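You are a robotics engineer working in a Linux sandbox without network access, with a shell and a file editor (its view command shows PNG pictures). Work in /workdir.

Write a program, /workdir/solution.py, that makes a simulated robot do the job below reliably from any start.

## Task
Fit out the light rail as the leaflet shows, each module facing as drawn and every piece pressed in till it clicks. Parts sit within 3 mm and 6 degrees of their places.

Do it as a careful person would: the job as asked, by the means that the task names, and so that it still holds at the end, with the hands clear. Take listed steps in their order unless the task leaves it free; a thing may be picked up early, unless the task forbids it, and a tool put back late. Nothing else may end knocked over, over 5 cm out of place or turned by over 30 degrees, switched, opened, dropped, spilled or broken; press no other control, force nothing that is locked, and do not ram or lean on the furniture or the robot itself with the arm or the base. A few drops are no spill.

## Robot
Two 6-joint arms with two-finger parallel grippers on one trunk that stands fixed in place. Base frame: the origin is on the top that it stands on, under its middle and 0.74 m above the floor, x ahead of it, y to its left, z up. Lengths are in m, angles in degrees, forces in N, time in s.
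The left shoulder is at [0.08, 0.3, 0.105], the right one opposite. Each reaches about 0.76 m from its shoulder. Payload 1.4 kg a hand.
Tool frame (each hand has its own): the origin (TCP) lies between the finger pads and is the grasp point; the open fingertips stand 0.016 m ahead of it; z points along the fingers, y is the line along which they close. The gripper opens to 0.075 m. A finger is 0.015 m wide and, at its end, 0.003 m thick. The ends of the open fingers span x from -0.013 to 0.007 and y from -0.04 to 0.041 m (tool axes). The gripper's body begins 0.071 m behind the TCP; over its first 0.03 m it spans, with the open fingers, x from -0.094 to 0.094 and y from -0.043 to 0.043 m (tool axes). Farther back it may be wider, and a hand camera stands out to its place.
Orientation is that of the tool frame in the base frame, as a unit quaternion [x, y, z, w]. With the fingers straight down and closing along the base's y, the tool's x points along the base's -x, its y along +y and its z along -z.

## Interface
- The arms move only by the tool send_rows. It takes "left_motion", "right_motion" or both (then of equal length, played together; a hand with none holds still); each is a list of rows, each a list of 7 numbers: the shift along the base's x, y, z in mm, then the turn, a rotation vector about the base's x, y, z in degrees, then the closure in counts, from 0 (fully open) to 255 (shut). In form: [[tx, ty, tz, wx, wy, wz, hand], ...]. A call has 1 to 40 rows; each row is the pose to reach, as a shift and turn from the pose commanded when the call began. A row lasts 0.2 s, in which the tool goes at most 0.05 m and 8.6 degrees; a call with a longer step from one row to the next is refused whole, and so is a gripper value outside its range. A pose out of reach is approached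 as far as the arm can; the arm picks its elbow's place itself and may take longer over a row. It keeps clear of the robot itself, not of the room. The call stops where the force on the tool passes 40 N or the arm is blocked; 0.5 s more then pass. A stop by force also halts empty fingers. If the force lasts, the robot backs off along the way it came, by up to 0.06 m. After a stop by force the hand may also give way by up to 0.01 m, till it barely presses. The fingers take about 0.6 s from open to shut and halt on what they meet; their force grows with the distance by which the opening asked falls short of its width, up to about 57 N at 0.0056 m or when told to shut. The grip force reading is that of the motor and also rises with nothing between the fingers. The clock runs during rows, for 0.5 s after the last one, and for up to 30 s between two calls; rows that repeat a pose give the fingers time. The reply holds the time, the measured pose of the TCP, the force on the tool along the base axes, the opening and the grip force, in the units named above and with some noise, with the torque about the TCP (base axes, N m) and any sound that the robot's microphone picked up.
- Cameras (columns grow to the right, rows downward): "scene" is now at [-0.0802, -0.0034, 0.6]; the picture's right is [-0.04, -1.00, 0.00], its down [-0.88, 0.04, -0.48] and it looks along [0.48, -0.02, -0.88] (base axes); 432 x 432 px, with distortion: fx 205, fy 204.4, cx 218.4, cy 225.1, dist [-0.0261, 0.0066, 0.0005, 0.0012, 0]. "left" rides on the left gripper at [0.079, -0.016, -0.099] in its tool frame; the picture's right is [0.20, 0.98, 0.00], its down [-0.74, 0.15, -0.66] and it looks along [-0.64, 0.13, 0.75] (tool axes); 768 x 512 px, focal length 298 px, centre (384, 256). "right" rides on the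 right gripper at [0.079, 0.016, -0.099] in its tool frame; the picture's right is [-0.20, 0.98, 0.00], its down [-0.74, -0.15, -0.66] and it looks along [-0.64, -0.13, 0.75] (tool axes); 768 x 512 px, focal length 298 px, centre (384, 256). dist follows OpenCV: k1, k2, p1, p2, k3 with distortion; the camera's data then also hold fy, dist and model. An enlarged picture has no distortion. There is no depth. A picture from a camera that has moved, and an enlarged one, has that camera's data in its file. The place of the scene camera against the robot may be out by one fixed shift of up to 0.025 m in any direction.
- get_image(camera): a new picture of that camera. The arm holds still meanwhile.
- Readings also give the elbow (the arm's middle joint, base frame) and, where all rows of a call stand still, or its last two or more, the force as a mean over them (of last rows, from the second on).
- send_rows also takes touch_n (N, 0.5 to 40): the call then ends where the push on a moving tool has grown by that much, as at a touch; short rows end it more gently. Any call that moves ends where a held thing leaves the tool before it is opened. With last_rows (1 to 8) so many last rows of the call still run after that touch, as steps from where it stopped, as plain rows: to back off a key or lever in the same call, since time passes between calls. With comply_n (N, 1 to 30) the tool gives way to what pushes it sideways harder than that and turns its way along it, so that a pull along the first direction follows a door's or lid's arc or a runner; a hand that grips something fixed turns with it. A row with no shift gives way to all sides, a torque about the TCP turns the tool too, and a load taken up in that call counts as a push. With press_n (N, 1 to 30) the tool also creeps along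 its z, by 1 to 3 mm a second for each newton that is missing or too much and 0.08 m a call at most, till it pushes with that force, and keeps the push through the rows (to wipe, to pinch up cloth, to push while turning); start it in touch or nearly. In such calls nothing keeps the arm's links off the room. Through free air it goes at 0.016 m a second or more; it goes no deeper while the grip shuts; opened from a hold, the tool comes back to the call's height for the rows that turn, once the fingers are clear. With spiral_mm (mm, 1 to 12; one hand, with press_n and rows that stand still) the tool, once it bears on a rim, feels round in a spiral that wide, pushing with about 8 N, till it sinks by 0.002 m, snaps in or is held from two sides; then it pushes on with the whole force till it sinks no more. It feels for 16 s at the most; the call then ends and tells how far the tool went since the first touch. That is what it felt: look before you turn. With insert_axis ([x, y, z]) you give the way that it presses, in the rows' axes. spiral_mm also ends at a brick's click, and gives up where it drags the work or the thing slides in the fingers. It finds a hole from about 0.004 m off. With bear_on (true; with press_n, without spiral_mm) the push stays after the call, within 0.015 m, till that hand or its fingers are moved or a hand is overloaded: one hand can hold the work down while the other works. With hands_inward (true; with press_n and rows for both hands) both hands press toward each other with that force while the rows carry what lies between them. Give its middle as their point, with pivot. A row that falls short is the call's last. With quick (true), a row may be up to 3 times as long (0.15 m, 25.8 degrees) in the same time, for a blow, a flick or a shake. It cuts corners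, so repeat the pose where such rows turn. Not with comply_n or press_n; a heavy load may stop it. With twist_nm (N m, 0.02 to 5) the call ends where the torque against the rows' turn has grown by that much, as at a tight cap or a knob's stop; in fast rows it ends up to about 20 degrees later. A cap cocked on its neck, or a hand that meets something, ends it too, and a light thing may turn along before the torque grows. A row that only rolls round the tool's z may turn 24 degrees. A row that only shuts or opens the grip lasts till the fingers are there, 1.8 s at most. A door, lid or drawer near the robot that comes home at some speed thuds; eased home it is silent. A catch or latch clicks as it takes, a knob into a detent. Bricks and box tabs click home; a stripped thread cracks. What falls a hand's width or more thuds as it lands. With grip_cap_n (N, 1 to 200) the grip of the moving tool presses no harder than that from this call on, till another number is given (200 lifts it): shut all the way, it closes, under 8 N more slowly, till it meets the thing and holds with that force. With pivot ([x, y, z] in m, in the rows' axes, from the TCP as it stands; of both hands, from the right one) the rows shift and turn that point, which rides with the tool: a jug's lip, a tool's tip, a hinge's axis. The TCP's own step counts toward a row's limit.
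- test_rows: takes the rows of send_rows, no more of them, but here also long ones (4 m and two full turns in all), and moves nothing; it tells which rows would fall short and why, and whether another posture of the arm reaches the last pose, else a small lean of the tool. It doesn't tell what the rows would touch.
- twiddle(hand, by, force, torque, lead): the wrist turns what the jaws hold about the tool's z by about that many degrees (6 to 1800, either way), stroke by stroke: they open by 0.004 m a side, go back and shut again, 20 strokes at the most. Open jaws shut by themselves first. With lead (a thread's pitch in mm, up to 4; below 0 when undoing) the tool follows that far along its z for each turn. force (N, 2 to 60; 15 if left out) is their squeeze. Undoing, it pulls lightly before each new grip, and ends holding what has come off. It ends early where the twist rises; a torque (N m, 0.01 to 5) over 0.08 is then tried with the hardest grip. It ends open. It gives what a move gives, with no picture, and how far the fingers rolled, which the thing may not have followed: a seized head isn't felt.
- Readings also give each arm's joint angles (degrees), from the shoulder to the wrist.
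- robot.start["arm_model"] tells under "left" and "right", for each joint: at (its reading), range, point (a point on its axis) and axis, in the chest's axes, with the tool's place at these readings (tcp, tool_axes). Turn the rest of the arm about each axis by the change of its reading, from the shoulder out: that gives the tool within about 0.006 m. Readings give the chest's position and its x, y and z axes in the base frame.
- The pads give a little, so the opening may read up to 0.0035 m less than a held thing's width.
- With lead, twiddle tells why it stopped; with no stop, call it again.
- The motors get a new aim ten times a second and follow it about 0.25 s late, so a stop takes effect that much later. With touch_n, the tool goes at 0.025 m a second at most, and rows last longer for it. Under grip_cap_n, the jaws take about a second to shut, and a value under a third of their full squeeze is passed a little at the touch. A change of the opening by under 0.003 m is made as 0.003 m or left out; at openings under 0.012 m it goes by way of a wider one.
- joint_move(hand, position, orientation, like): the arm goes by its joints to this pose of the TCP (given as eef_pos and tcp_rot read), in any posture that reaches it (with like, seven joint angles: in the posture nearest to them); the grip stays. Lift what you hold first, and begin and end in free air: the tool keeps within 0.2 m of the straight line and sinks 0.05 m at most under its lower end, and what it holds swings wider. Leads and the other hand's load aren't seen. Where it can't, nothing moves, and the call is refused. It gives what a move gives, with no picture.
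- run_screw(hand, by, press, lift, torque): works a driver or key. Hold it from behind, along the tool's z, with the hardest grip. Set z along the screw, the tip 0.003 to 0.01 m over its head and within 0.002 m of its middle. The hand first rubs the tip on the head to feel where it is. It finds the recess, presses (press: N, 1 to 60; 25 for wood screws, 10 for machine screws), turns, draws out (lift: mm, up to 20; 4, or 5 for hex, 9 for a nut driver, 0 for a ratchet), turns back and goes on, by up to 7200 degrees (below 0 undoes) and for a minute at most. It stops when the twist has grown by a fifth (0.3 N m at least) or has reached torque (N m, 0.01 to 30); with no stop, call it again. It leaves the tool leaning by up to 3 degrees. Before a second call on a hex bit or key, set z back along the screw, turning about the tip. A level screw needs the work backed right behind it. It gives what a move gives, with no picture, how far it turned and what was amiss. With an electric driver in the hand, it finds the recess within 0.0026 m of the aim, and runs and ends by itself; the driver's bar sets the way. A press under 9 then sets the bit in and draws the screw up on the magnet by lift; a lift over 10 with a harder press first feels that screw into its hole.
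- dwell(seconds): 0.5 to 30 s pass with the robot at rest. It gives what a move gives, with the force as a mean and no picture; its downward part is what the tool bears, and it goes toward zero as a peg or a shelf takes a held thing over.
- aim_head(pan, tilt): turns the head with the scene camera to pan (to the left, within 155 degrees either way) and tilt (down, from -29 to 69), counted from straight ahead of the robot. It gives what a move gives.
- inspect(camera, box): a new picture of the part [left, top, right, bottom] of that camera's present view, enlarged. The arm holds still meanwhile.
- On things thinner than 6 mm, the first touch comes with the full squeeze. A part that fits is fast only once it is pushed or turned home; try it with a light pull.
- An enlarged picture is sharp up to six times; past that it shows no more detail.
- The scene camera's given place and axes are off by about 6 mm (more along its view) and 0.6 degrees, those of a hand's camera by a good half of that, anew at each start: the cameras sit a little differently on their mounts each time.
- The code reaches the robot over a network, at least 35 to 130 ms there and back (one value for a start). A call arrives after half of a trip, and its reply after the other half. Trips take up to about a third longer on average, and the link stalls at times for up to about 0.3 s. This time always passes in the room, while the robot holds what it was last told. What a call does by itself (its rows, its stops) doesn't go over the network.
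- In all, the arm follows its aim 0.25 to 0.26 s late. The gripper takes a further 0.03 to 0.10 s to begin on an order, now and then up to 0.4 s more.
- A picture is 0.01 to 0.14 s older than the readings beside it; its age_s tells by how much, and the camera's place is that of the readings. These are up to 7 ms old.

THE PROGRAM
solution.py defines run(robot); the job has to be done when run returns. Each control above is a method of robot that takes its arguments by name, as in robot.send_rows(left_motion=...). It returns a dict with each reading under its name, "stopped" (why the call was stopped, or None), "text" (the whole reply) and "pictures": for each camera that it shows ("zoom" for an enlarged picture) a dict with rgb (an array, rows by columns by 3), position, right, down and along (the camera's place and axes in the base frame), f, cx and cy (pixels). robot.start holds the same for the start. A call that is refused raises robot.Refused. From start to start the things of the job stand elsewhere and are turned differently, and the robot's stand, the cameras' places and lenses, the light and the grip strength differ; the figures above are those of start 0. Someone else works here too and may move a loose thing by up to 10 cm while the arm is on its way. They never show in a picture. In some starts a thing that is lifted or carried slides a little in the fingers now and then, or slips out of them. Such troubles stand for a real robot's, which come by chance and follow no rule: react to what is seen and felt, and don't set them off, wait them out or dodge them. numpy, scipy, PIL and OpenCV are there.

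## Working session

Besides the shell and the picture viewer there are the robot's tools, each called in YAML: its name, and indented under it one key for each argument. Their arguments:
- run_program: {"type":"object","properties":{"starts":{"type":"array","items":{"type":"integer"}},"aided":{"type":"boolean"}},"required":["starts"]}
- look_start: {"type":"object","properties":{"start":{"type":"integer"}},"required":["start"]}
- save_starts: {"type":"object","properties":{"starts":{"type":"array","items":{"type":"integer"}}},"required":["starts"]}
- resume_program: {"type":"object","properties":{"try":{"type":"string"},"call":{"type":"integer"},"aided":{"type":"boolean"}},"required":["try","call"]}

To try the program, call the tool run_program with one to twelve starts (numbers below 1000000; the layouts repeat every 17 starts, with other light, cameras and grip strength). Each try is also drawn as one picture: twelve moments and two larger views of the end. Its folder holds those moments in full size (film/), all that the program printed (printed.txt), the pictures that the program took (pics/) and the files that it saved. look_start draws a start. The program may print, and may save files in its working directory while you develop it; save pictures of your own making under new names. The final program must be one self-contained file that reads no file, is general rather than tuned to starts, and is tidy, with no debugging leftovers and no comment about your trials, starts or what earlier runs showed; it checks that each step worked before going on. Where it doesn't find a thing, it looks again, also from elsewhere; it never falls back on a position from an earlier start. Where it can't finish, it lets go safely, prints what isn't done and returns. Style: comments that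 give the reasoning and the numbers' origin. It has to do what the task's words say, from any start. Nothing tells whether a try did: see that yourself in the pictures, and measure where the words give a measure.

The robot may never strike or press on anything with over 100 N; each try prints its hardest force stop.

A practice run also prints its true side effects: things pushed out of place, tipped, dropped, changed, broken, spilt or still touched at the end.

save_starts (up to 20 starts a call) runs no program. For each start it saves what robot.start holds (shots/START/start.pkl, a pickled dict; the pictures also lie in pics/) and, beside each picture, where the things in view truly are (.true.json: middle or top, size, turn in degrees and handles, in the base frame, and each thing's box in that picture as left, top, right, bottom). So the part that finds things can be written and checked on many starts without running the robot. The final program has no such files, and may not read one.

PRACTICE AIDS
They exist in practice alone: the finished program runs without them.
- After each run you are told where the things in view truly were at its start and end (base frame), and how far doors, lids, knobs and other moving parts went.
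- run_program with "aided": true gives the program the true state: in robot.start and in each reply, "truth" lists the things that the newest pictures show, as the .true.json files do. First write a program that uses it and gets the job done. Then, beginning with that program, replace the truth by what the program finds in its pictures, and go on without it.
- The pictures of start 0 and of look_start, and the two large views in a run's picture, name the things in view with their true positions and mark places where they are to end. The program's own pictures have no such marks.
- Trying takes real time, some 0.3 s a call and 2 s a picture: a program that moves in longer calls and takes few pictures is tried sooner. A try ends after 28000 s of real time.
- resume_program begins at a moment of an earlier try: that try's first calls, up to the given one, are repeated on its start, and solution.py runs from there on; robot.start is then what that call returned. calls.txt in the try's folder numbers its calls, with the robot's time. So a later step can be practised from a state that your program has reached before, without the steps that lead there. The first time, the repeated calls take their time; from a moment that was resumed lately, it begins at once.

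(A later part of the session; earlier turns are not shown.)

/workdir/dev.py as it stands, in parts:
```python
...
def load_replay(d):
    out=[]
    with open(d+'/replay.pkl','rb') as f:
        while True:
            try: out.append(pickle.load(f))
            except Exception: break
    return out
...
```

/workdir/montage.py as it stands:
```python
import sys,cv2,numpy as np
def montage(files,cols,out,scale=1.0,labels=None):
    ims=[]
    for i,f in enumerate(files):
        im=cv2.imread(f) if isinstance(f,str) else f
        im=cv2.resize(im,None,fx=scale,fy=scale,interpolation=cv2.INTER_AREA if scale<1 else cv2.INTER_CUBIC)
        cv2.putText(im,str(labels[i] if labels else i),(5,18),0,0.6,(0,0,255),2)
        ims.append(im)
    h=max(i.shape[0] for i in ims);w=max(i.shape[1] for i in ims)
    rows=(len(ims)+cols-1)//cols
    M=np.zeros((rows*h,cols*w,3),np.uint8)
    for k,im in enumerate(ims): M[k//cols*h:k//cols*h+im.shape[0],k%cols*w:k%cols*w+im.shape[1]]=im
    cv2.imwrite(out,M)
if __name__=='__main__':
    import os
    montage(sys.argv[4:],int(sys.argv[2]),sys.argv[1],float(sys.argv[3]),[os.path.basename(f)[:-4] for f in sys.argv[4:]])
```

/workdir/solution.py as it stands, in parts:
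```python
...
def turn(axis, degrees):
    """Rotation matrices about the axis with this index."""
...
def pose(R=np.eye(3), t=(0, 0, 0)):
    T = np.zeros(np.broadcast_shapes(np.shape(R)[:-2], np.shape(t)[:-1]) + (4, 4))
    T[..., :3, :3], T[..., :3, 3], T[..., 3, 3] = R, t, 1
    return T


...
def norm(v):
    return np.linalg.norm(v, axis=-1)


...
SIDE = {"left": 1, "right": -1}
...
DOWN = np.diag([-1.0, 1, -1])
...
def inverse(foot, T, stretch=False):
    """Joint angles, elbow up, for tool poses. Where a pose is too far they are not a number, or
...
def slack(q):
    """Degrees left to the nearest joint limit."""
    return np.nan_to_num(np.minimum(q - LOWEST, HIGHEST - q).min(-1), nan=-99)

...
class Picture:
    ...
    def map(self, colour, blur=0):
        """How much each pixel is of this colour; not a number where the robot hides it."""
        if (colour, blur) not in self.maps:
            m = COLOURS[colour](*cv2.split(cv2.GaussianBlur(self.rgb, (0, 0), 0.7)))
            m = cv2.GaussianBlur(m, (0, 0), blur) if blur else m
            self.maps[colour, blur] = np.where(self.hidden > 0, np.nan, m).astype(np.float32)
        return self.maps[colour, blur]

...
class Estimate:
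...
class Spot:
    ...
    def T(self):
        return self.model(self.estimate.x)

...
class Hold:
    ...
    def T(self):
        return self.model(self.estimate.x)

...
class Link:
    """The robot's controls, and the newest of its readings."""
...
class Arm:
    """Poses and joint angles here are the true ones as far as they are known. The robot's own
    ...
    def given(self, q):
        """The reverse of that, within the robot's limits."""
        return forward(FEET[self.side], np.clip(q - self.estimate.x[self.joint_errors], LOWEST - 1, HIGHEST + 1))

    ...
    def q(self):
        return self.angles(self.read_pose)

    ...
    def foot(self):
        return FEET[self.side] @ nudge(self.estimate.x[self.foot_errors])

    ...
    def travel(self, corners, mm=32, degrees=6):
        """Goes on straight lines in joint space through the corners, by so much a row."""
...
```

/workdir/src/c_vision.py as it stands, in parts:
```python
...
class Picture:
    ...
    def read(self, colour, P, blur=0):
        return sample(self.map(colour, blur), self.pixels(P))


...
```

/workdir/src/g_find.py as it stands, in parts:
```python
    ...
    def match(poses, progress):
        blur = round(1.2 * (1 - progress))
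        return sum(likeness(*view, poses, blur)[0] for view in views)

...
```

```bash
cd /workdir && export OMP_NUM_THREADS=1 OPENBLAS_NUM_THREADS=1; python - <<'E'
exec(open('/workdir/dev.py').read())
import collections,re
np.set_printoptions(precision=1,suppress=True,linewidth=200)
for d in sorted(glob.glob('runs/02[2-9]*')):
    log=load_replay(d)
    for k,(n,a,r) in enumerate(log):
        t=r.get('text','')
        if n=='send_rows' and ('short' in t or r.get('stopped')):
            side=list(a)[0].split('_')[0]
            print(d[5:],k,side,r[side+'_joint angles'],' | '.join(l for l in t.split('\n') if not re.match('left_|right_|chest|head|clock|(left|right) joints',l))[:330])
E
```

```text
023_start12 21 left [-4.3, 29.4, 0.0, 87.3, 64.3, 91.1, 44.7] heard: snap | stops so far: 1, the hardest at 40 N | stopped in row 3 (left hand): the force on the tool passed its limit at 40 N (the readings are from after the stop); the commanded pose is now the measured one
025_start37 169 left [122.2, -17.9, 0.0, 139.8, 46.3, 88.5, 3.9] left hand out of reach, approached as far as the arm can: row 5 (row 5: the arm would meet the robot's body; short by 0.004 m and 0.0 degrees)
025_start37 249 left [-25.3, 18.7, 0.0, 88.5, 74.0, 88.5, -46.0] stopped in row 7 (left hand): the held thing left the tool; the commanded pose is now the measured one
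025_start37 250 left [-49.0, -6.4, 0.0, 68.7, 87.4, 89.4, -0.4] left hand out of reach, approached as far as the arm can: row 15 (row 15: joint 4 at its end (1 is at the shoulder); short by 0.01 m and 3.0 degrees)
025_start37 461 left [-49.0, -8.3, 0.0, 69.3, 87.3, 87.3, 1.6] left hand out of reach, approached as far as the arm can: row 22 (row 22: joint 4 at its end (1 is at the shoulder); short by 0.007 m and 1.0 degrees)
026_start34 345 left [96.2, -17.1, 0.0, 144.5, 67.7, 116.2, -60.0] left hand out of reach, approached as far as the arm can: row 4 (row 4: the arm would meet the robot's body; short by 0.009 m and 0.0 degrees)
026_start34 347 left [95.4, -17.3, 0.0, 144.6, 67.6, 116.2, -60.6] left hand out of reach, approached as far as the arm can: row 3 (row 3: the arm would meet the robot's body; short by 0.01 m and 0.0 degrees)
026_start34 349 left [95.6, -17.2, 0.0, 144.6, 67.0, 116.2, -60.6] left hand out of reach, approached as far as the arm can: row 4 (row 4: the arm would meet the robot's body; short by 0.005 m and 1.0 degrees)
026_start34 351 left [95.7, -17.2, 0.0, 144.6, 66.1, 116.1, -61.2] left hand out of reach, approached as far as the arm can: row 4 (row 4: the arm would meet the robot's body; short by 0.005 m and 1.0 degrees)
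026_start34 353 left [95.8, -17.4, 0.0, 144.6, 65.7, 116.0, -61.8] left hand out of reach, approached as far as the arm can: row 4 (row 4: the arm would meet the robot's body; short by 0.004 m and 1.0 degrees)
026_start34 355 left [96.1, -17.9, 0.0, 144.6, 65.2, 116.0, -62.1] left hand out of reach, approached as far as the arm can: row 4 (row 4: the arm would meet the robot's body; short by 0.004 m and 1.0 degrees)
026_start34 357 left [95.9, -17.9, 0.0, 144.6, 64.7, 115.9, -62.6] left hand out of reach, approached as far as the arm can: row 4 (row 4: the arm would meet the robot's body; short by 0.004 m and 1.0 degrees)
026_start34 361 left [98.3, -22.9, 0.0, 120.5, 87.3, 113.0, -64.2] left hand out of reach, approached as far as the arm can: row 1 (row 1: joint 4 at its end (1 is at the shoulder); short by 0.044 m and 6.0 degrees)
026_start39 169 left [22.4, 2.2, 0.0, 122.8, 51.7, 88.8, 66.0] heard: snap | stops so far: 1, the hardest at 40 N | stopped in row 4 (left hand): the force on the tool passed its limit at 40 N (the readings are from after the stop); the commanded pose is now the measured one
```

```bash
cd /workdir && export OMP_NUM_THREADS=1 OPENBLAS_NUM_THREADS=1; cat > exp_body.py <<'E'
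def run(robot):
    link=Link(robot);est=Estimate();arms=[Arm(link,est,s) for s in SIDE];out=[]
    print([(j['range']) for j in robot.start['arm_model']['left']['joints']] if 'joints' in robot.start['arm_model']['left'] else robot.start['arm_model']['left'])
    for a in arms: a.travel([np.r_[a.q[0],a.parked[1:]]-[0,0,0,8,0,0],a.parked-[0,0,0,8,0,0]])
    rng=np.random.default_rng(0)
    for it in range(420):
        a=arms[it%2];s=SIDE[a.side]
        while True:
            kind=it//2%3
            if kind<2:
                ang=rng.uniform(-20,150)*s;r=rng.uniform(0.0,0.14);p=np.r_[turn(2,ang)[:2,0]*r,rng.choice([0.02,0.03,0.06,0.1,0.2])]
            else:
                ang=rng.uniform(-130,130);r=rng.uniform(0.03,0.13);p=a.foot[:3,3]+np.r_[turn(2,ang)[:2,0]*r,rng.choice([0.02,0.03,0.06])]
            R=turn(2,rng.uniform(-180,180))@turn(1,rng.uniform(-50,50))@DOWN
            qb=inverse(a.foot,pose(R,p))
            if slack(qb)<8: continue
            qa=qb.copy()
            if kind<2: qa[0]=-30*s
            else: qa=np.r_[qb[0],10,90,70,qb[4:]]
            if kind==2 and qb[0]*s<-60: continue
            break
        path=np.vstack([np.linspace(a.q,qa,9)[1:],np.linspace(qa,qb,33)[1:]])
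        P=a.given(path);turns=Rotation.from_matrix(P[:,:3,:3]@a.aim[:3,:3].T).as_rotvec(degrees=True)
        if norm(turns).max()>170: continue
        rows=[[*map(float,1000*(T[:3,3]-a.aim[:3,3])),*map(float,w),0] for T,w in zip(P,turns)]
        try: r=robot.test_rows(**{a.side+'_motion':rows})
        except robot.Refused as e: print(e);continue
        out.append((a.side,path,r['text']))
    pickle.dump(out,open('body.pkl','wb'))
    for o in out[:3]: print(o[2][:400])
E
cat src/[a-z]_*.py exp_common.py exp_body.py > solution.py
```

```text
(no output)
```

run_program:
  starts: [36]
  aided: true

```text
start 36: the program ran to its end; ended at 24 s after 309 calls; force stops 0; side effects: none; picture: runs/027_start36/film.png
truly, at the start (base frame, m): feed module middle [0.229, -0.478, 0.013], turned -153.0 degrees; green light module middle [0.32, -0.471, 0.016], turned 71.0 degrees; red light module middle [0.362, 0.109, 0.016], turned 67.0 degrees; white light module middle [0.374, -0.58, 0.016], turned 20.0 degrees; yellow light module middle [0.14, 0.194, 0.016], turned 161.0 degrees; purple light module middle [0.322, 0.264, 0.016], turned -103.0 degrees; end cap middle [0.336, -0.162, 0.011], turned 106.0 degrees; end cap middle [0.137, -0.412, 0.011], turned 58.0 degrees; light rail leaflet middle [0.546, -0.245, 0.133], turned -88.0 degrees
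truly, at the end (base frame, m): feed module middle [0.229, -0.478, 0.013], turned -153.0 degrees; green light module middle [0.32, -0.471, 0.016], turned 71.0 degrees; red light module middle [0.362, 0.109, 0.016], turned 67.0 degrees; white light module middle [0.374, -0.58, 0.016], turned 20.0 degrees; yellow light module middle [0.14, 0.194, 0.016], turned 161.0 degrees; purple light module middle [0.322, 0.264, 0.016], turned -103.0 degrees; end cap middle [0.336, -0.162, 0.011], turned 106.0 degrees
{'at': [0.45, 25.16, 0.0, 76.55, 79.08, 89.6, 0.76], 'range': [[-148.0, 173.0], [-88.0, 118.0], [0.0, 0.0], [2.0, 175.0], [-88.0, 88.0], [2.0, 178.0], [-118.0, 118.0]], 'point': [[0.06, 0.3, -0.0409], [0.08, 0.2998, 0.0], [0.08, 0.2998, 0.0], [0.1922, 0.2989, 0.239], [0.4443, 0.2969, 0.248], [0.4828, 0.2966, 0.1735], [0.4428, 0.2967, 0.1387]], 'axis': [[0.0, 0.0, -1.0], [0.0079, 1.0, 0.0], [0.0, 0.0, 0.0], [0.0079, 1.0, 0.0], [0.0079, 1.0, 0.0], [0.9999, -0.0079, -0.0139], [0.0139, 0.0068, 0.9999]], 'slides': [False, False, False, False, False, False, False], 'tcp': [0.397, 0.2956, 0.0083], 'tool_axes': [[-0.9999, -0.0054, 0.014], [-0.0055, 1.0, -0.0067], [-0.0139, -0.0068, -0.9999]]}
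right hand would fall short: row 27, 28, 29, 30, 31, 32, 33, 34, 35, 36, 37, 38, 39, 40 (row 27: the arm would meet the robot's body; short by 0.006 m and 1.0 degrees; no clear posture reaches the last pose from here)
right hand would fall short: row 38, 39, 40 (row 38: the arm would meet the robot's body; short by 0.008 m and 2.0 degrees; no clear posture reaches the last pose from here; it does with the tool turned by [-2.0, 15.0, 0.0] degrees about the base axes)
every row is in reach
```

```bash
cd /workdir && ls src && wc src/* && cat build.sh && cat src/a_geom.py src/b_things.py
```

```text
a_geom.py
b_things.py
c_vision.py
d_estimate.py
e_arm.py
f_head.py
g_find.py
h_room.py
i_plan.py
k_world.py
l_job.py
   152    771   5137 src/a_geom.py
   292   1963  14143 src/b_things.py
   264   1837  13845 src/c_vision.py
   126    714   5691 src/d_estimate.py
   221   1285  11050 src/e_arm.py
    39    217   2080 src/f_head.py
   150   1054   8350 src/g_find.py
    76    553   4263 src/h_room.py
   200   1404  11029 src/i_plan.py
   336   1965  17729 src/k_world.py
   200    983   9536 src/l_job.py
  2056  12746 102853 total
#!/bin/sh
# dev build
cd /workdir; cat src/[a-z]_*.py exp_common.py exp.py > solution.py; python -c "import ast;ast.parse(open('solution.py').read())"
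import contextlib
import copy
import itertools

import cv2
import numpy as np
from scipy.linalg import block_diag
from scipy.spatial.transform import Rotation

# ------------------------------------------------------------------ poses
# A pose is a 4 x 4 matrix. Most helpers also take stacks of them.

X, Y, Z = np.eye(3)
CORNERS = np.array([(x, y, z) for x in (-1, 1) for y in (-1, 1) for z in (-1, 1)])


def turn(axis, degrees):
    """Rotation matrices about the axis with this index."""
    a = np.radians(degrees)
    R = np.zeros(np.shape(a) + (3, 3))
    i, j = (axis + 1) % 3, (axis + 2) % 3
    R[..., axis, axis] = 1
    R[..., i, i] = R[..., j, j] = np.cos(a)
    R[..., j, i] = np.sin(a)
    R[..., i, j] = -np.sin(a)
    return R


def pose(R=np.eye(3), t=(0, 0, 0)):
    T = np.zeros(np.broadcast_shapes(np.shape(R)[:-2], np.shape(t)[:-1]) + (4, 4))
    T[..., :3, :3], T[..., :3, 3], T[..., 3, 3] = R, t, 1
    return T


def shift(x=0.0, y=0.0, z=0.0):
    return pose(t=(x, y, z))


def flat(x, y, yaw):
    """A pose on the bench top."""
    return pose(turn(2, yaw), np.stack(np.broadcast_arrays(x, y, 0.0), -1))


def inv(T):
    Rt = np.swapaxes(T[..., :3, :3], -1, -2)
    return pose(Rt, -(Rt @ T[..., :3, 3:])[..., 0])


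def apply(T, P):
    """Points P carried by the pose T, or by each pose of a stack."""
    t = T[..., None, :3, 3] if T.ndim > 2 else T[:3, 3]
    return np.asarray(P) @ np.swapaxes(T[..., :3, :3], -1, -2) + t


def nudge(x):
    """The pose for six numbers: a shift (m) and a rotation vector (rad)."""
    x = np.asarray(x, float)
    return pose(Rotation.from_rotvec(x[..., 3:]).as_matrix(), x[..., :3])


def gap(A, B):
    """The six numbers that lead from pose A to pose B, in A's axes."""
    T = inv(A) @ B
    return np.concatenate([T[..., :3, 3], Rotation.from_matrix(T[..., :3, :3]).as_rotvec()], -1)


def spread(mm, degrees):
    """Standard deviations for such six numbers."""
    return np.r_[np.broadcast_to(mm, 3) / 1000, np.radians(np.broadcast_to(degrees, 3))]


def variance(mm, degrees):
    return np.diag(spread(mm, degrees) ** 2)


def heading(v):
    return np.degrees(np.arctan2(v[..., 1], v[..., 0]))


def norm(v):
    return np.linalg.norm(v, axis=-1)


def unit(v):
    return v / (norm(v)[..., None] + 1e-12)


def ramp(x, zero, one):
    return np.clip((x - zero) / (one - zero), 0, 1)


def line(a, b, n):
    """The middles of n equal pieces of the line from a to b."""
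    t = (np.arange(n)[:, None] + 0.5) / n
    return np.array(a) * (1 - t) + np.array(b) * t


# ------------------------------------------------------------------ the arm
# Lengths and limits are those of robot.start["arm_model"], written out so that the inverse has a
# closed form. Joints, the same for both arms: swing, shoulder, elbow, wrist pitch, wrist side, roll.

SIDE = {"left": 1, "right": -1}
SHOULDER = np.array([0.02, 0, 0.105])
UPPER_ARM = 0.264
FOREARM = np.array([0.245, 0, 0.06])
WRIST_LINK = 0.074
WRIST_TO_TCP = np.array([0.044, 0, 0.1663])
LOWEST = np.array([-148, -88, 16, -88, -88, -118.0])     # the elbow is straight at 14
HIGHEST = np.array([148, 118, 175, 88, 88, 118.0])
DOWN = np.diag([-1.0, 1, -1])
FEET = {side: shift(0.06, 0.3 * sign) for side, sign in SIDE.items()}       # under the swing axes


def arm_frames(foot, q):
    """Poses of the upper arm, the forearm, the wrist link, the wrist and the tool."""
    q = np.asarray(q, float)
    upper = foot @ pose(turn(2, q[..., 0])) @ pose(turn(1, q[..., 1]), SHOULDER)
    fore = upper @ pose(turn(1, q[..., 2] - 90), UPPER_ARM * Z)
    link = fore @ pose(turn(1, q[..., 3] - 90), FOREARM)
    wrist = link @ pose(turn(0, q[..., 4]), -WRIST_LINK * Z)
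    tool = wrist @ pose(turn(2, q[..., 5]) @ DOWN) @ pose(t=WRIST_TO_TCP)
    return upper, fore, link, wrist, tool


def forward(foot, q):
    return arm_frames(foot, q)[-1]


def inverse(foot, T, stretch=False):
    """Joint angles, elbow up, for tool poses. Where a pose is too far they are not a number, or
    with stretch those of the straight arm."""
    T = inv(foot) @ T
    w = T[..., :3, 3] - T[..., :3, :3] @ WRIST_TO_TCP
    swing = heading(w)
    R = turn(2, -swing) @ T[..., :3, :3]
    aside = np.degrees(np.arcsin(np.clip(R[..., 1, 2], -1, 1)))
    pitch = np.degrees(np.arctan2(-R[..., 0, 2], -R[..., 2, 2]))
    roll = heading((turn(0, -aside) @ turn(1, -pitch) @ R @ DOWN)[..., 0])
    out = norm(w[..., :2]) - SHOULDER[0] + WRIST_LINK * np.sin(np.radians(pitch))
    up = w[..., 2] - SHOULDER[2] + WRIST_LINK * np.cos(np.radians(pitch))
    a, b = UPPER_ARM, norm(FOREARM)
    cosine = (out ** 2 + up ** 2 - a * a - b * b) / (2 * a * b)
    bend = np.where((cosine < 1) | stretch, np.arccos(np.clip(cosine, -1, 1)), np.nan)
    shoulder = np.degrees(np.arctan2(out, up) - np.arctan2(b * np.sin(bend), a + b * np.cos(bend)))
    elbow = np.degrees(bend + np.arctan2(FOREARM[2], FOREARM[0]))
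    return np.stack([swing, shoulder, elbow, pitch + 180 - shoulder - elbow, aside, roll], -1)


def slack(q):
    """Degrees left to the nearest joint limit."""
    return np.nan_to_num(np.minimum(q - LOWEST, HIGHEST - q).min(-1), nan=-99)

# ------------------------------------------------------------------ the things
# Sizes are measured in close-up pictures, with a module's 58 x 40 mm as the scale.
# A part's frame is at the middle of its body: x along the rail, toward a module's button or the
# feed's lamps, and z up as it sits in the rail. The rail's frame is on the bench under its middle,
# x from the feed's end to the other end; the yellow arrow is then on the wall at -y.

MODULE = np.array([0.029, 0.020, 0.013])          # half sizes
CAP = np.array([0.011, 0.020, 0.0155])
ROUNDING = 0.0018
BUTTON_X, BUTTON_HEIGHT = 0.0145, 0.005
PITCH = 0.062                                     # 58 mm, 1 mm of play and a divider of 3 mm
DIVIDERS = np.r_[-0.212, PITCH * np.arange(-3, 4), 0.212]
RAIL_END, WALL_IN, WALL_OUT = 0.2135, 0.0205, 0.0232
FLOOR, COPPER_TOP, DIVIDER_TOP, WALL_TOP = 0.007, 0.0074, 0.0126, 0.016
SCREWS = [np.array([x, y, 0.006]) for x in (-0.124, 0.124) for y in (-0.033, 0.033)]
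LABEL = np.array([[-0.181, -WALL_OUT, 0.002], [-0.153, -WALL_OUT, 0.0125]])
# The leaflet's frame is under the middle of its stand; the board faces -y and leans back.
BOARD_FOOT, BOARD_TOP, BOARD_HALF = np.array([0, -0.0965, 0]), np.array([0, 0.045, 0.265]), 0.21

# What the leaflet shows, in the order of its steps: name, colour, slot counted from the arrow's
# end. The feed's socket and every display are toward that end; the caps' ribs are up.
BUILD = [("feed module", "grey", 1), ("green module", "green", 2), ("red module", "red", 3),
         ("white module", "white", 4), ("yellow module", "yellow", 5),
         ("purple module", "purple", 6), ("first end cap", "dark", 0),
         ("second end cap", "dark", 7)]


class Edges:
    """Points on the edges that a thing shows: where, the way along the edge, the way out of the
    colour that it bounds, how deep that colour is, and whether the edge is part of the outline."""

    def __init__(self):
        self.rows = []

    def add(self, points, along, out, colour, depth, outline=False, weight=1.0):
        self.rows += [(p, along, out, colour, depth, outline, weight) for p in points]

    def box(self, half, eye, colour):
        """The outline of a rounded box: the rays from the eye graze the rounding of some edges."""
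        core = half - ROUNDING
        for k, along in enumerate(np.eye(3)):
            across = np.eye(3)[[k - 1, k - 2]]
            for signs in ((1, 1), (1, -1), (-1, 1), (-1, -1)):
                middle = core * (signs @ across)
                out = unit(np.cross(along, middle - eye))
                out *= np.sign(out @ middle)
                if np.all(across @ out * signs >= 0):
                    ends = middle + np.outer([-1, 1], along) * (core[k] - 0.001)
                    self.add(line(*ends, round(core[k] / 0.0015)) + ROUNDING * out,
                             along, out, colour, 0.003, outline=True)

    def rectangle(self, x0, x1, y, z, outward, colour, depth):
        for x, s in ((x0, -1), (x1, 1)):
            self.add(line((x, 0.001 - y, z), (x, y - 0.001, z), 8), Y, X * s * outward, colour, depth)
            self.add(line((x0 + 0.001, s * y, z), (x1 - 0.001, s * y, z), 9), X, Y * s * outward,
                     colour, depth)

    def arc(self, centre, radius, towards, half_angle, outward, colour, depth, n=14):
        for out in turn(2, towards + np.linspace(-half_angle, half_angle, n))[:, :, 0]:
            self.add([centre + radius * out], np.array([-out[1], out[0], 0]), out * outward,
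                     colour, depth)

    def include(self, other, T, weight):
        R = T[:3, :3]
        self.rows += [(R @ p + T[:3, 3], R @ along, R @ out, colour, depth, False, w * weight)
                      for p, along, out, colour, depth, _, w in other.rows]

    def table(self):
        names = ("at", "along", "out", "colour", "depth", "outline", "weight")
        return {name: np.array(column) for name, column in zip(names, zip(*self.rows))}


class Part:
    def __init__(self, name, colour, slot):
        self.name, self.colour, self.slot = name, colour, slot
        self.is_cap = colour == "dark"
        self.half = CAP if self.is_cap else MODULE
        self.spot = None          # where it lies on the bench, while it does and is found
        self.last_seen = 0.3 * X  # where to begin a search for it
        self.top_known = False    # whether the face that belongs up has been told from its opposite
        self.failures = []        # side and tool pose of each try to take, lay or seat it that has failed
        self.in_rail = None       # pose in the rail's frame, once it is there

    def seat(self):
        return shift(DIVIDERS[self.slot:self.slot + 2].mean(), 0, FLOOR + self.half[2])

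    def edges(self, eye):
        e, top = Edges(), self.half[2]
        # A cap shines when seen at a slant. Only near the white rail need it be told by its darkness.
        loose = self.in_rail is None and not isinstance(self.spot, Hold)
        e.box(self.half, eye, "drab" if self.is_cap and loose else self.colour)
        if self.is_cap or eye[2] - top < 0.2 * norm(eye):
            return e
        if self.colour == "grey":
            e.rectangle(-0.025, 0.025, 0.015, top, -1, "light", 0.002)       # the dark label
            e.rectangle(-0.021, -0.0028, 0.0085, top, 1, "white", 0.001)     # the socket's frame
        else:
            e.rectangle(-0.0254, -0.0015, 0.009, top, -1, self.colour, 0.002)    # the display
            near = heading(eye - BUTTON_X * X)
            e.arc(np.array([BUTTON_X, 0, top]), 0.0117, near, 80, -1, self.colour, 0.0012)
            if self.colour != "white":
                e.arc(np.array([BUTTON_X, 0, top + BUTTON_HEIGHT]), 0.01, near + 180, 95, 1,
                      "white", 0.003)
        return e

    def screens(self, T):
        """Boxes with which a thing hides some of its own edges."""
        return []

    def boxes(self, T):
        """The space that it fills, as pairs of a pose and half sizes."""
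        if self.colour in ("dark", "grey"):
            return [(T, self.half)]
        button = T @ shift(BUTTON_X, 0, self.half[2] + BUTTON_HEIGHT / 2)
        return [(T, self.half), (button, np.array([0.0105, 0.0105, BUTTON_HEIGHT / 2]))]

    def balls(self, T):
        """Its corners, edges and faces as balls."""
        grid = np.mgrid[-1:2, -1:2, -1:2].reshape(3, -1).T
        return balls(apply(T, (self.half - 0.004) * grid), 0.005)

    def lowest(self, R):
        """How far it reaches below its middle when turned by R."""
        return np.abs(R[..., 2, :]) @ (self.half - ROUNDING) + ROUNDING

    def faces(self):
        """The ways in which it can lie, as far as its shape tells them apart; the usual one first."""
        return [ON_END[0], UPRIGHT, ON_SIDE[0]] if self.is_cap else [UPRIGHT, *ON_SIDE, *ON_END, OVERTURNED]

    def resting(self, face, x, y, yaw):
        """Poses on the bench; face turns the part so that the wanted side is up."""
        return flat(x, y, yaw) @ pose(face, self.lowest(face) * Z)

    def laid_flat(self, T):
        """The resting pose that is nearest to this one."""
        face = max((UPRIGHT, *ON_END, *ON_SIDE, OVERTURNED), key=lambda face: face[2] @ T[2, :3])
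        R = T[:3, :3] @ face.T
        return self.resting(face, *T[:2, 3], heading(R[:, 0] + np.cross(R[:, 1], Z)))


UPRIGHT = np.eye(3)
ON_END = [turn(1, -90), turn(1, 90)]
ON_SIDE = [turn(0, 90), turn(0, -90)]
OVERTURNED = turn(0, 180)


class Rail:
    name, colour = "rail", None

    def __init__(self, parts):
        self.parts, self.spot = parts, None

    def fitted(self):
        return [p for p in self.parts if p.in_rail is not None]

    def edges(self, eye):
        e, taken = Edges(), [p.slot for p in self.fitted()]
        for slot in range(8):
            if slot in taken:
                continue
            a, b = DIVIDERS[slot:slot + 2]
            # The floor mirrors a divider, so its foot is a less sure edge than its top.
            for x, s in ((a + 0.0015, 1), (b - 0.0015, -1)):
                z, weight = (COPPER_TOP, 0.6) if s * (eye[0] - x) > 0 else (DIVIDER_TOP, 1.0)
                e.add(line((x, -0.017, z), (x, 0.017, z), 12), Y, X * s, "dark", 0.0015,
                      weight=weight)
            if 0 < slot < 7:
                for y, s in ((-0.009, -1), (-0.004, 1), (0.004, -1), (0.009, 1)):
                    e.add(line((a + 0.007, y, COPPER_TOP), (b - 0.007, y, COPPER_TOP), 6), X, Y * s,
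                          "copper", 0.002)
        for s in (-1, 1):
            e.add(line((-0.21, s * WALL_OUT, WALL_TOP), (0.21, s * WALL_OUT, WALL_TOP), 60), X,
                  Y * s, "white", 0.0012, outline=True)
            for y in (-0.0218, 0.0218):
                e.add([(s * RAIL_END, y, WALL_TOP)], Y, X * s, "white", 0.003, outline=True)
        for screw in SCREWS:
            e.arc(screw, 0.0034, 0, 162, 1, "white", 0.0017, n=10)
        for p in self.fitted():
            e.include(p.edges(apply(inv(p.in_rail), eye)), p.in_rail, 0.5)
        return e

    def screens(self, T):
        half = np.array([RAIL_END, (WALL_OUT - WALL_IN) / 2, WALL_TOP / 2])
        walls = [(T @ shift(0, s * (WALL_IN + half[1]), half[2]), half) for s in (-1, 1)]
        return walls + [(T @ p.in_rail, p.half - 0.0008) for p in self.fitted()]

    def boxes(self, T):
        body = (T @ shift(z=WALL_TOP / 2), np.array([RAIL_END, WALL_OUT, WALL_TOP / 2]))
        feet = [(T @ shift(x, 0, 0.003), np.array([0.01, 0.043, 0.003])) for x in (-0.124, 0.124)]
        return [body] + feet


class Leaflet:
    name, colour = "leaflet", None
    up = BOARD_TOP - BOARD_FOOT
    board = pose(turn(0, -heading(up[[2, 1]])), (BOARD_FOOT + BOARD_TOP) / 2)

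    def __init__(self):
        self.spot = None

    def edges(self, eye):
        e = Edges()
        for s, middle in ((-1, BOARD_FOOT), (1, BOARD_TOP)):
            across = s * BOARD_HALF * X
            e.add(line(middle - across, middle + across, 40), X, s * unit(self.up), "pale", 0.005)
            e.add(line(BOARD_FOOT + across, BOARD_TOP + across, 30), unit(self.up), s * X, "pale", 0.005)
            e.add(line(BOARD_FOOT + across, across - BOARD_FOOT, 20), Y, s * X, "pale", 0.005)
        e.add(line(-BOARD_HALF * X, BOARD_HALF * X, 40) - BOARD_FOOT, X, Y, "pale", 0.005)
        return e

    def screens(self, T):
        return self.boxes(T)[:1]

    def boxes(self, T):
        """The board, and the stand behind it as steps under the board."""
        boxes = [(T @ self.board, np.array([BOARD_HALF, 0.004, norm(self.up) / 2]))]
        for share in (0.05, 0.45, 0.85):
            _, front, top = BOARD_FOOT + share * self.up
            half = np.array([BOARD_HALF, (-BOARD_FOOT[1] - front) / 2, top / 2])
            boxes.append((T @ shift(0, front + half[1], half[2]), half))
        return boxes


# ------------------------------------------------------------------ the robot's own shape
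# Taken from pictures of the hand and the trunk. A finger is a wedge; each of its sections gives
# z, the least and the greatest x, and the thickness, in the tool's frame.

TIP = 0.016
FINGER = np.array([[TIP, -0.006, 0.006, 0.003], [0.0, -0.017, 0.007, 0.006],
                   [-0.025, -0.042, 0.008, 0.013], [-0.049, -0.088, 0.009, 0.026],
                   [-0.062, -0.094, 0.009, 0.030]])
PALM = np.array([[x, y, z] for x in (-0.094, 0.009) for y in (-0.047, 0.047)
                 for z in (-0.062, -0.085)])
FULL_OPENING = 0.075


class Fingers:
    """The outline of the fingers' ends as the hand's camera has it, fitted to many pictures."""
    name, colour = "fingers", None

    def __init__(self, opening):
        self.opening = opening

    def edges(self, eye):
        e = Edges()
        for ends, out, n in (([(5.9, 3.2, 14), (6.9, 6.7, -10)], Y, 12),       # the back
                             ([(5.9, 0.5, 16.2), (5.9, 2, 16.2)], Z, 2),       # the tip
                             ([(4.4, 0, 16), (-5, 0, 16)], Z, 6),              # the pad's end
                             ([(-8.7, 0, 12), (-21.9, 0, -4)], -X, 8)):        # its slanted side
            for mirror in ([1, 1, 1], [1, -1, 1]):
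                a, b = (np.array(ends) / 1000 + self.opening / 2 * Y) * mirror
                e.add(line(a, b, n), unit(b - a), out * mirror, "dark", 0.0012)
        return e

    def screens(self, T):
        return []


def balls(points, radius):
    return np.c_[points, np.full(len(points), radius)]


def placed(T, some):
    radii = np.broadcast_to(some[:, 3:], T.shape[:-2] + (len(some), 1))
    return np.concatenate([apply(T, some[:, :3]), radii], -1)


def hand_balls(side, opening):
    """The hand as balls (x, y, z, radius) in the tool's frame: fingers first, then its bulk."""
    fingers = []
    for z in (0.0145, 0.009, 0.002, -0.008, -0.02, -0.035, -0.056):
        low, high, thick = (np.interp(-z, -FINGER[:, 0], FINGER[:, k]) for k in (1, 2, 3))
        radius = min(thick / 2, 0.008)
        for x in np.linspace(low + radius, high - radius, 3):
            fingers += [(x, s * (opening / 2 + thick - radius), z, radius) for s in (-1, 1)]
    y = -0.018 * SIDE[side]
    bulk = [balls([(x, y, -0.076) for x in (-0.082, -0.044, -0.006) for y in (-0.034, 0, 0.034)],
                  0.015),
            balls(line((-0.044, 0, -0.085), (-0.044, 0, -0.19), 3), 0.034),
            balls(line((-0.015, 0, -0.115), (0.08, y, -0.11), 4), 0.009),
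            balls([(0.088, y, -0.11)], 0.019)]
    return np.array(fingers), np.vstack(bulk)


LINK_BALLS = [balls(line((0, 0, 0.02), (0, 0, 0.24), 10), 0.029 + 0.011 * np.linspace(-1, 1, 10) ** 2),
              np.vstack([balls([(0, 0, 0), (0.02, 0, 0.05)], 0.055),
                         balls(line((0.04, 0, 0.06), (0.27, 0, 0.06), 5), 0.043)]),
              balls([(0.04, 0, -0.03), (0.045, 0, -0.074), (0.075, 0, -0.074)], 0.037)]
TRUNK_BALLS = np.vstack([balls([(0, 0, 0.012)], 0.058), balls([(0, 0, 0.07)], 0.045),
                         balls(line((0, 0, 0.09), (-0.16, 0, 0.56), 16), 0.026)])
FOOT_BALLS = balls(line((0, 0, 0), (0.015, 0, 0.13), 3), 0.052)
FOOT_PLATE = np.array([0.04, 0.102, 0.008])
```

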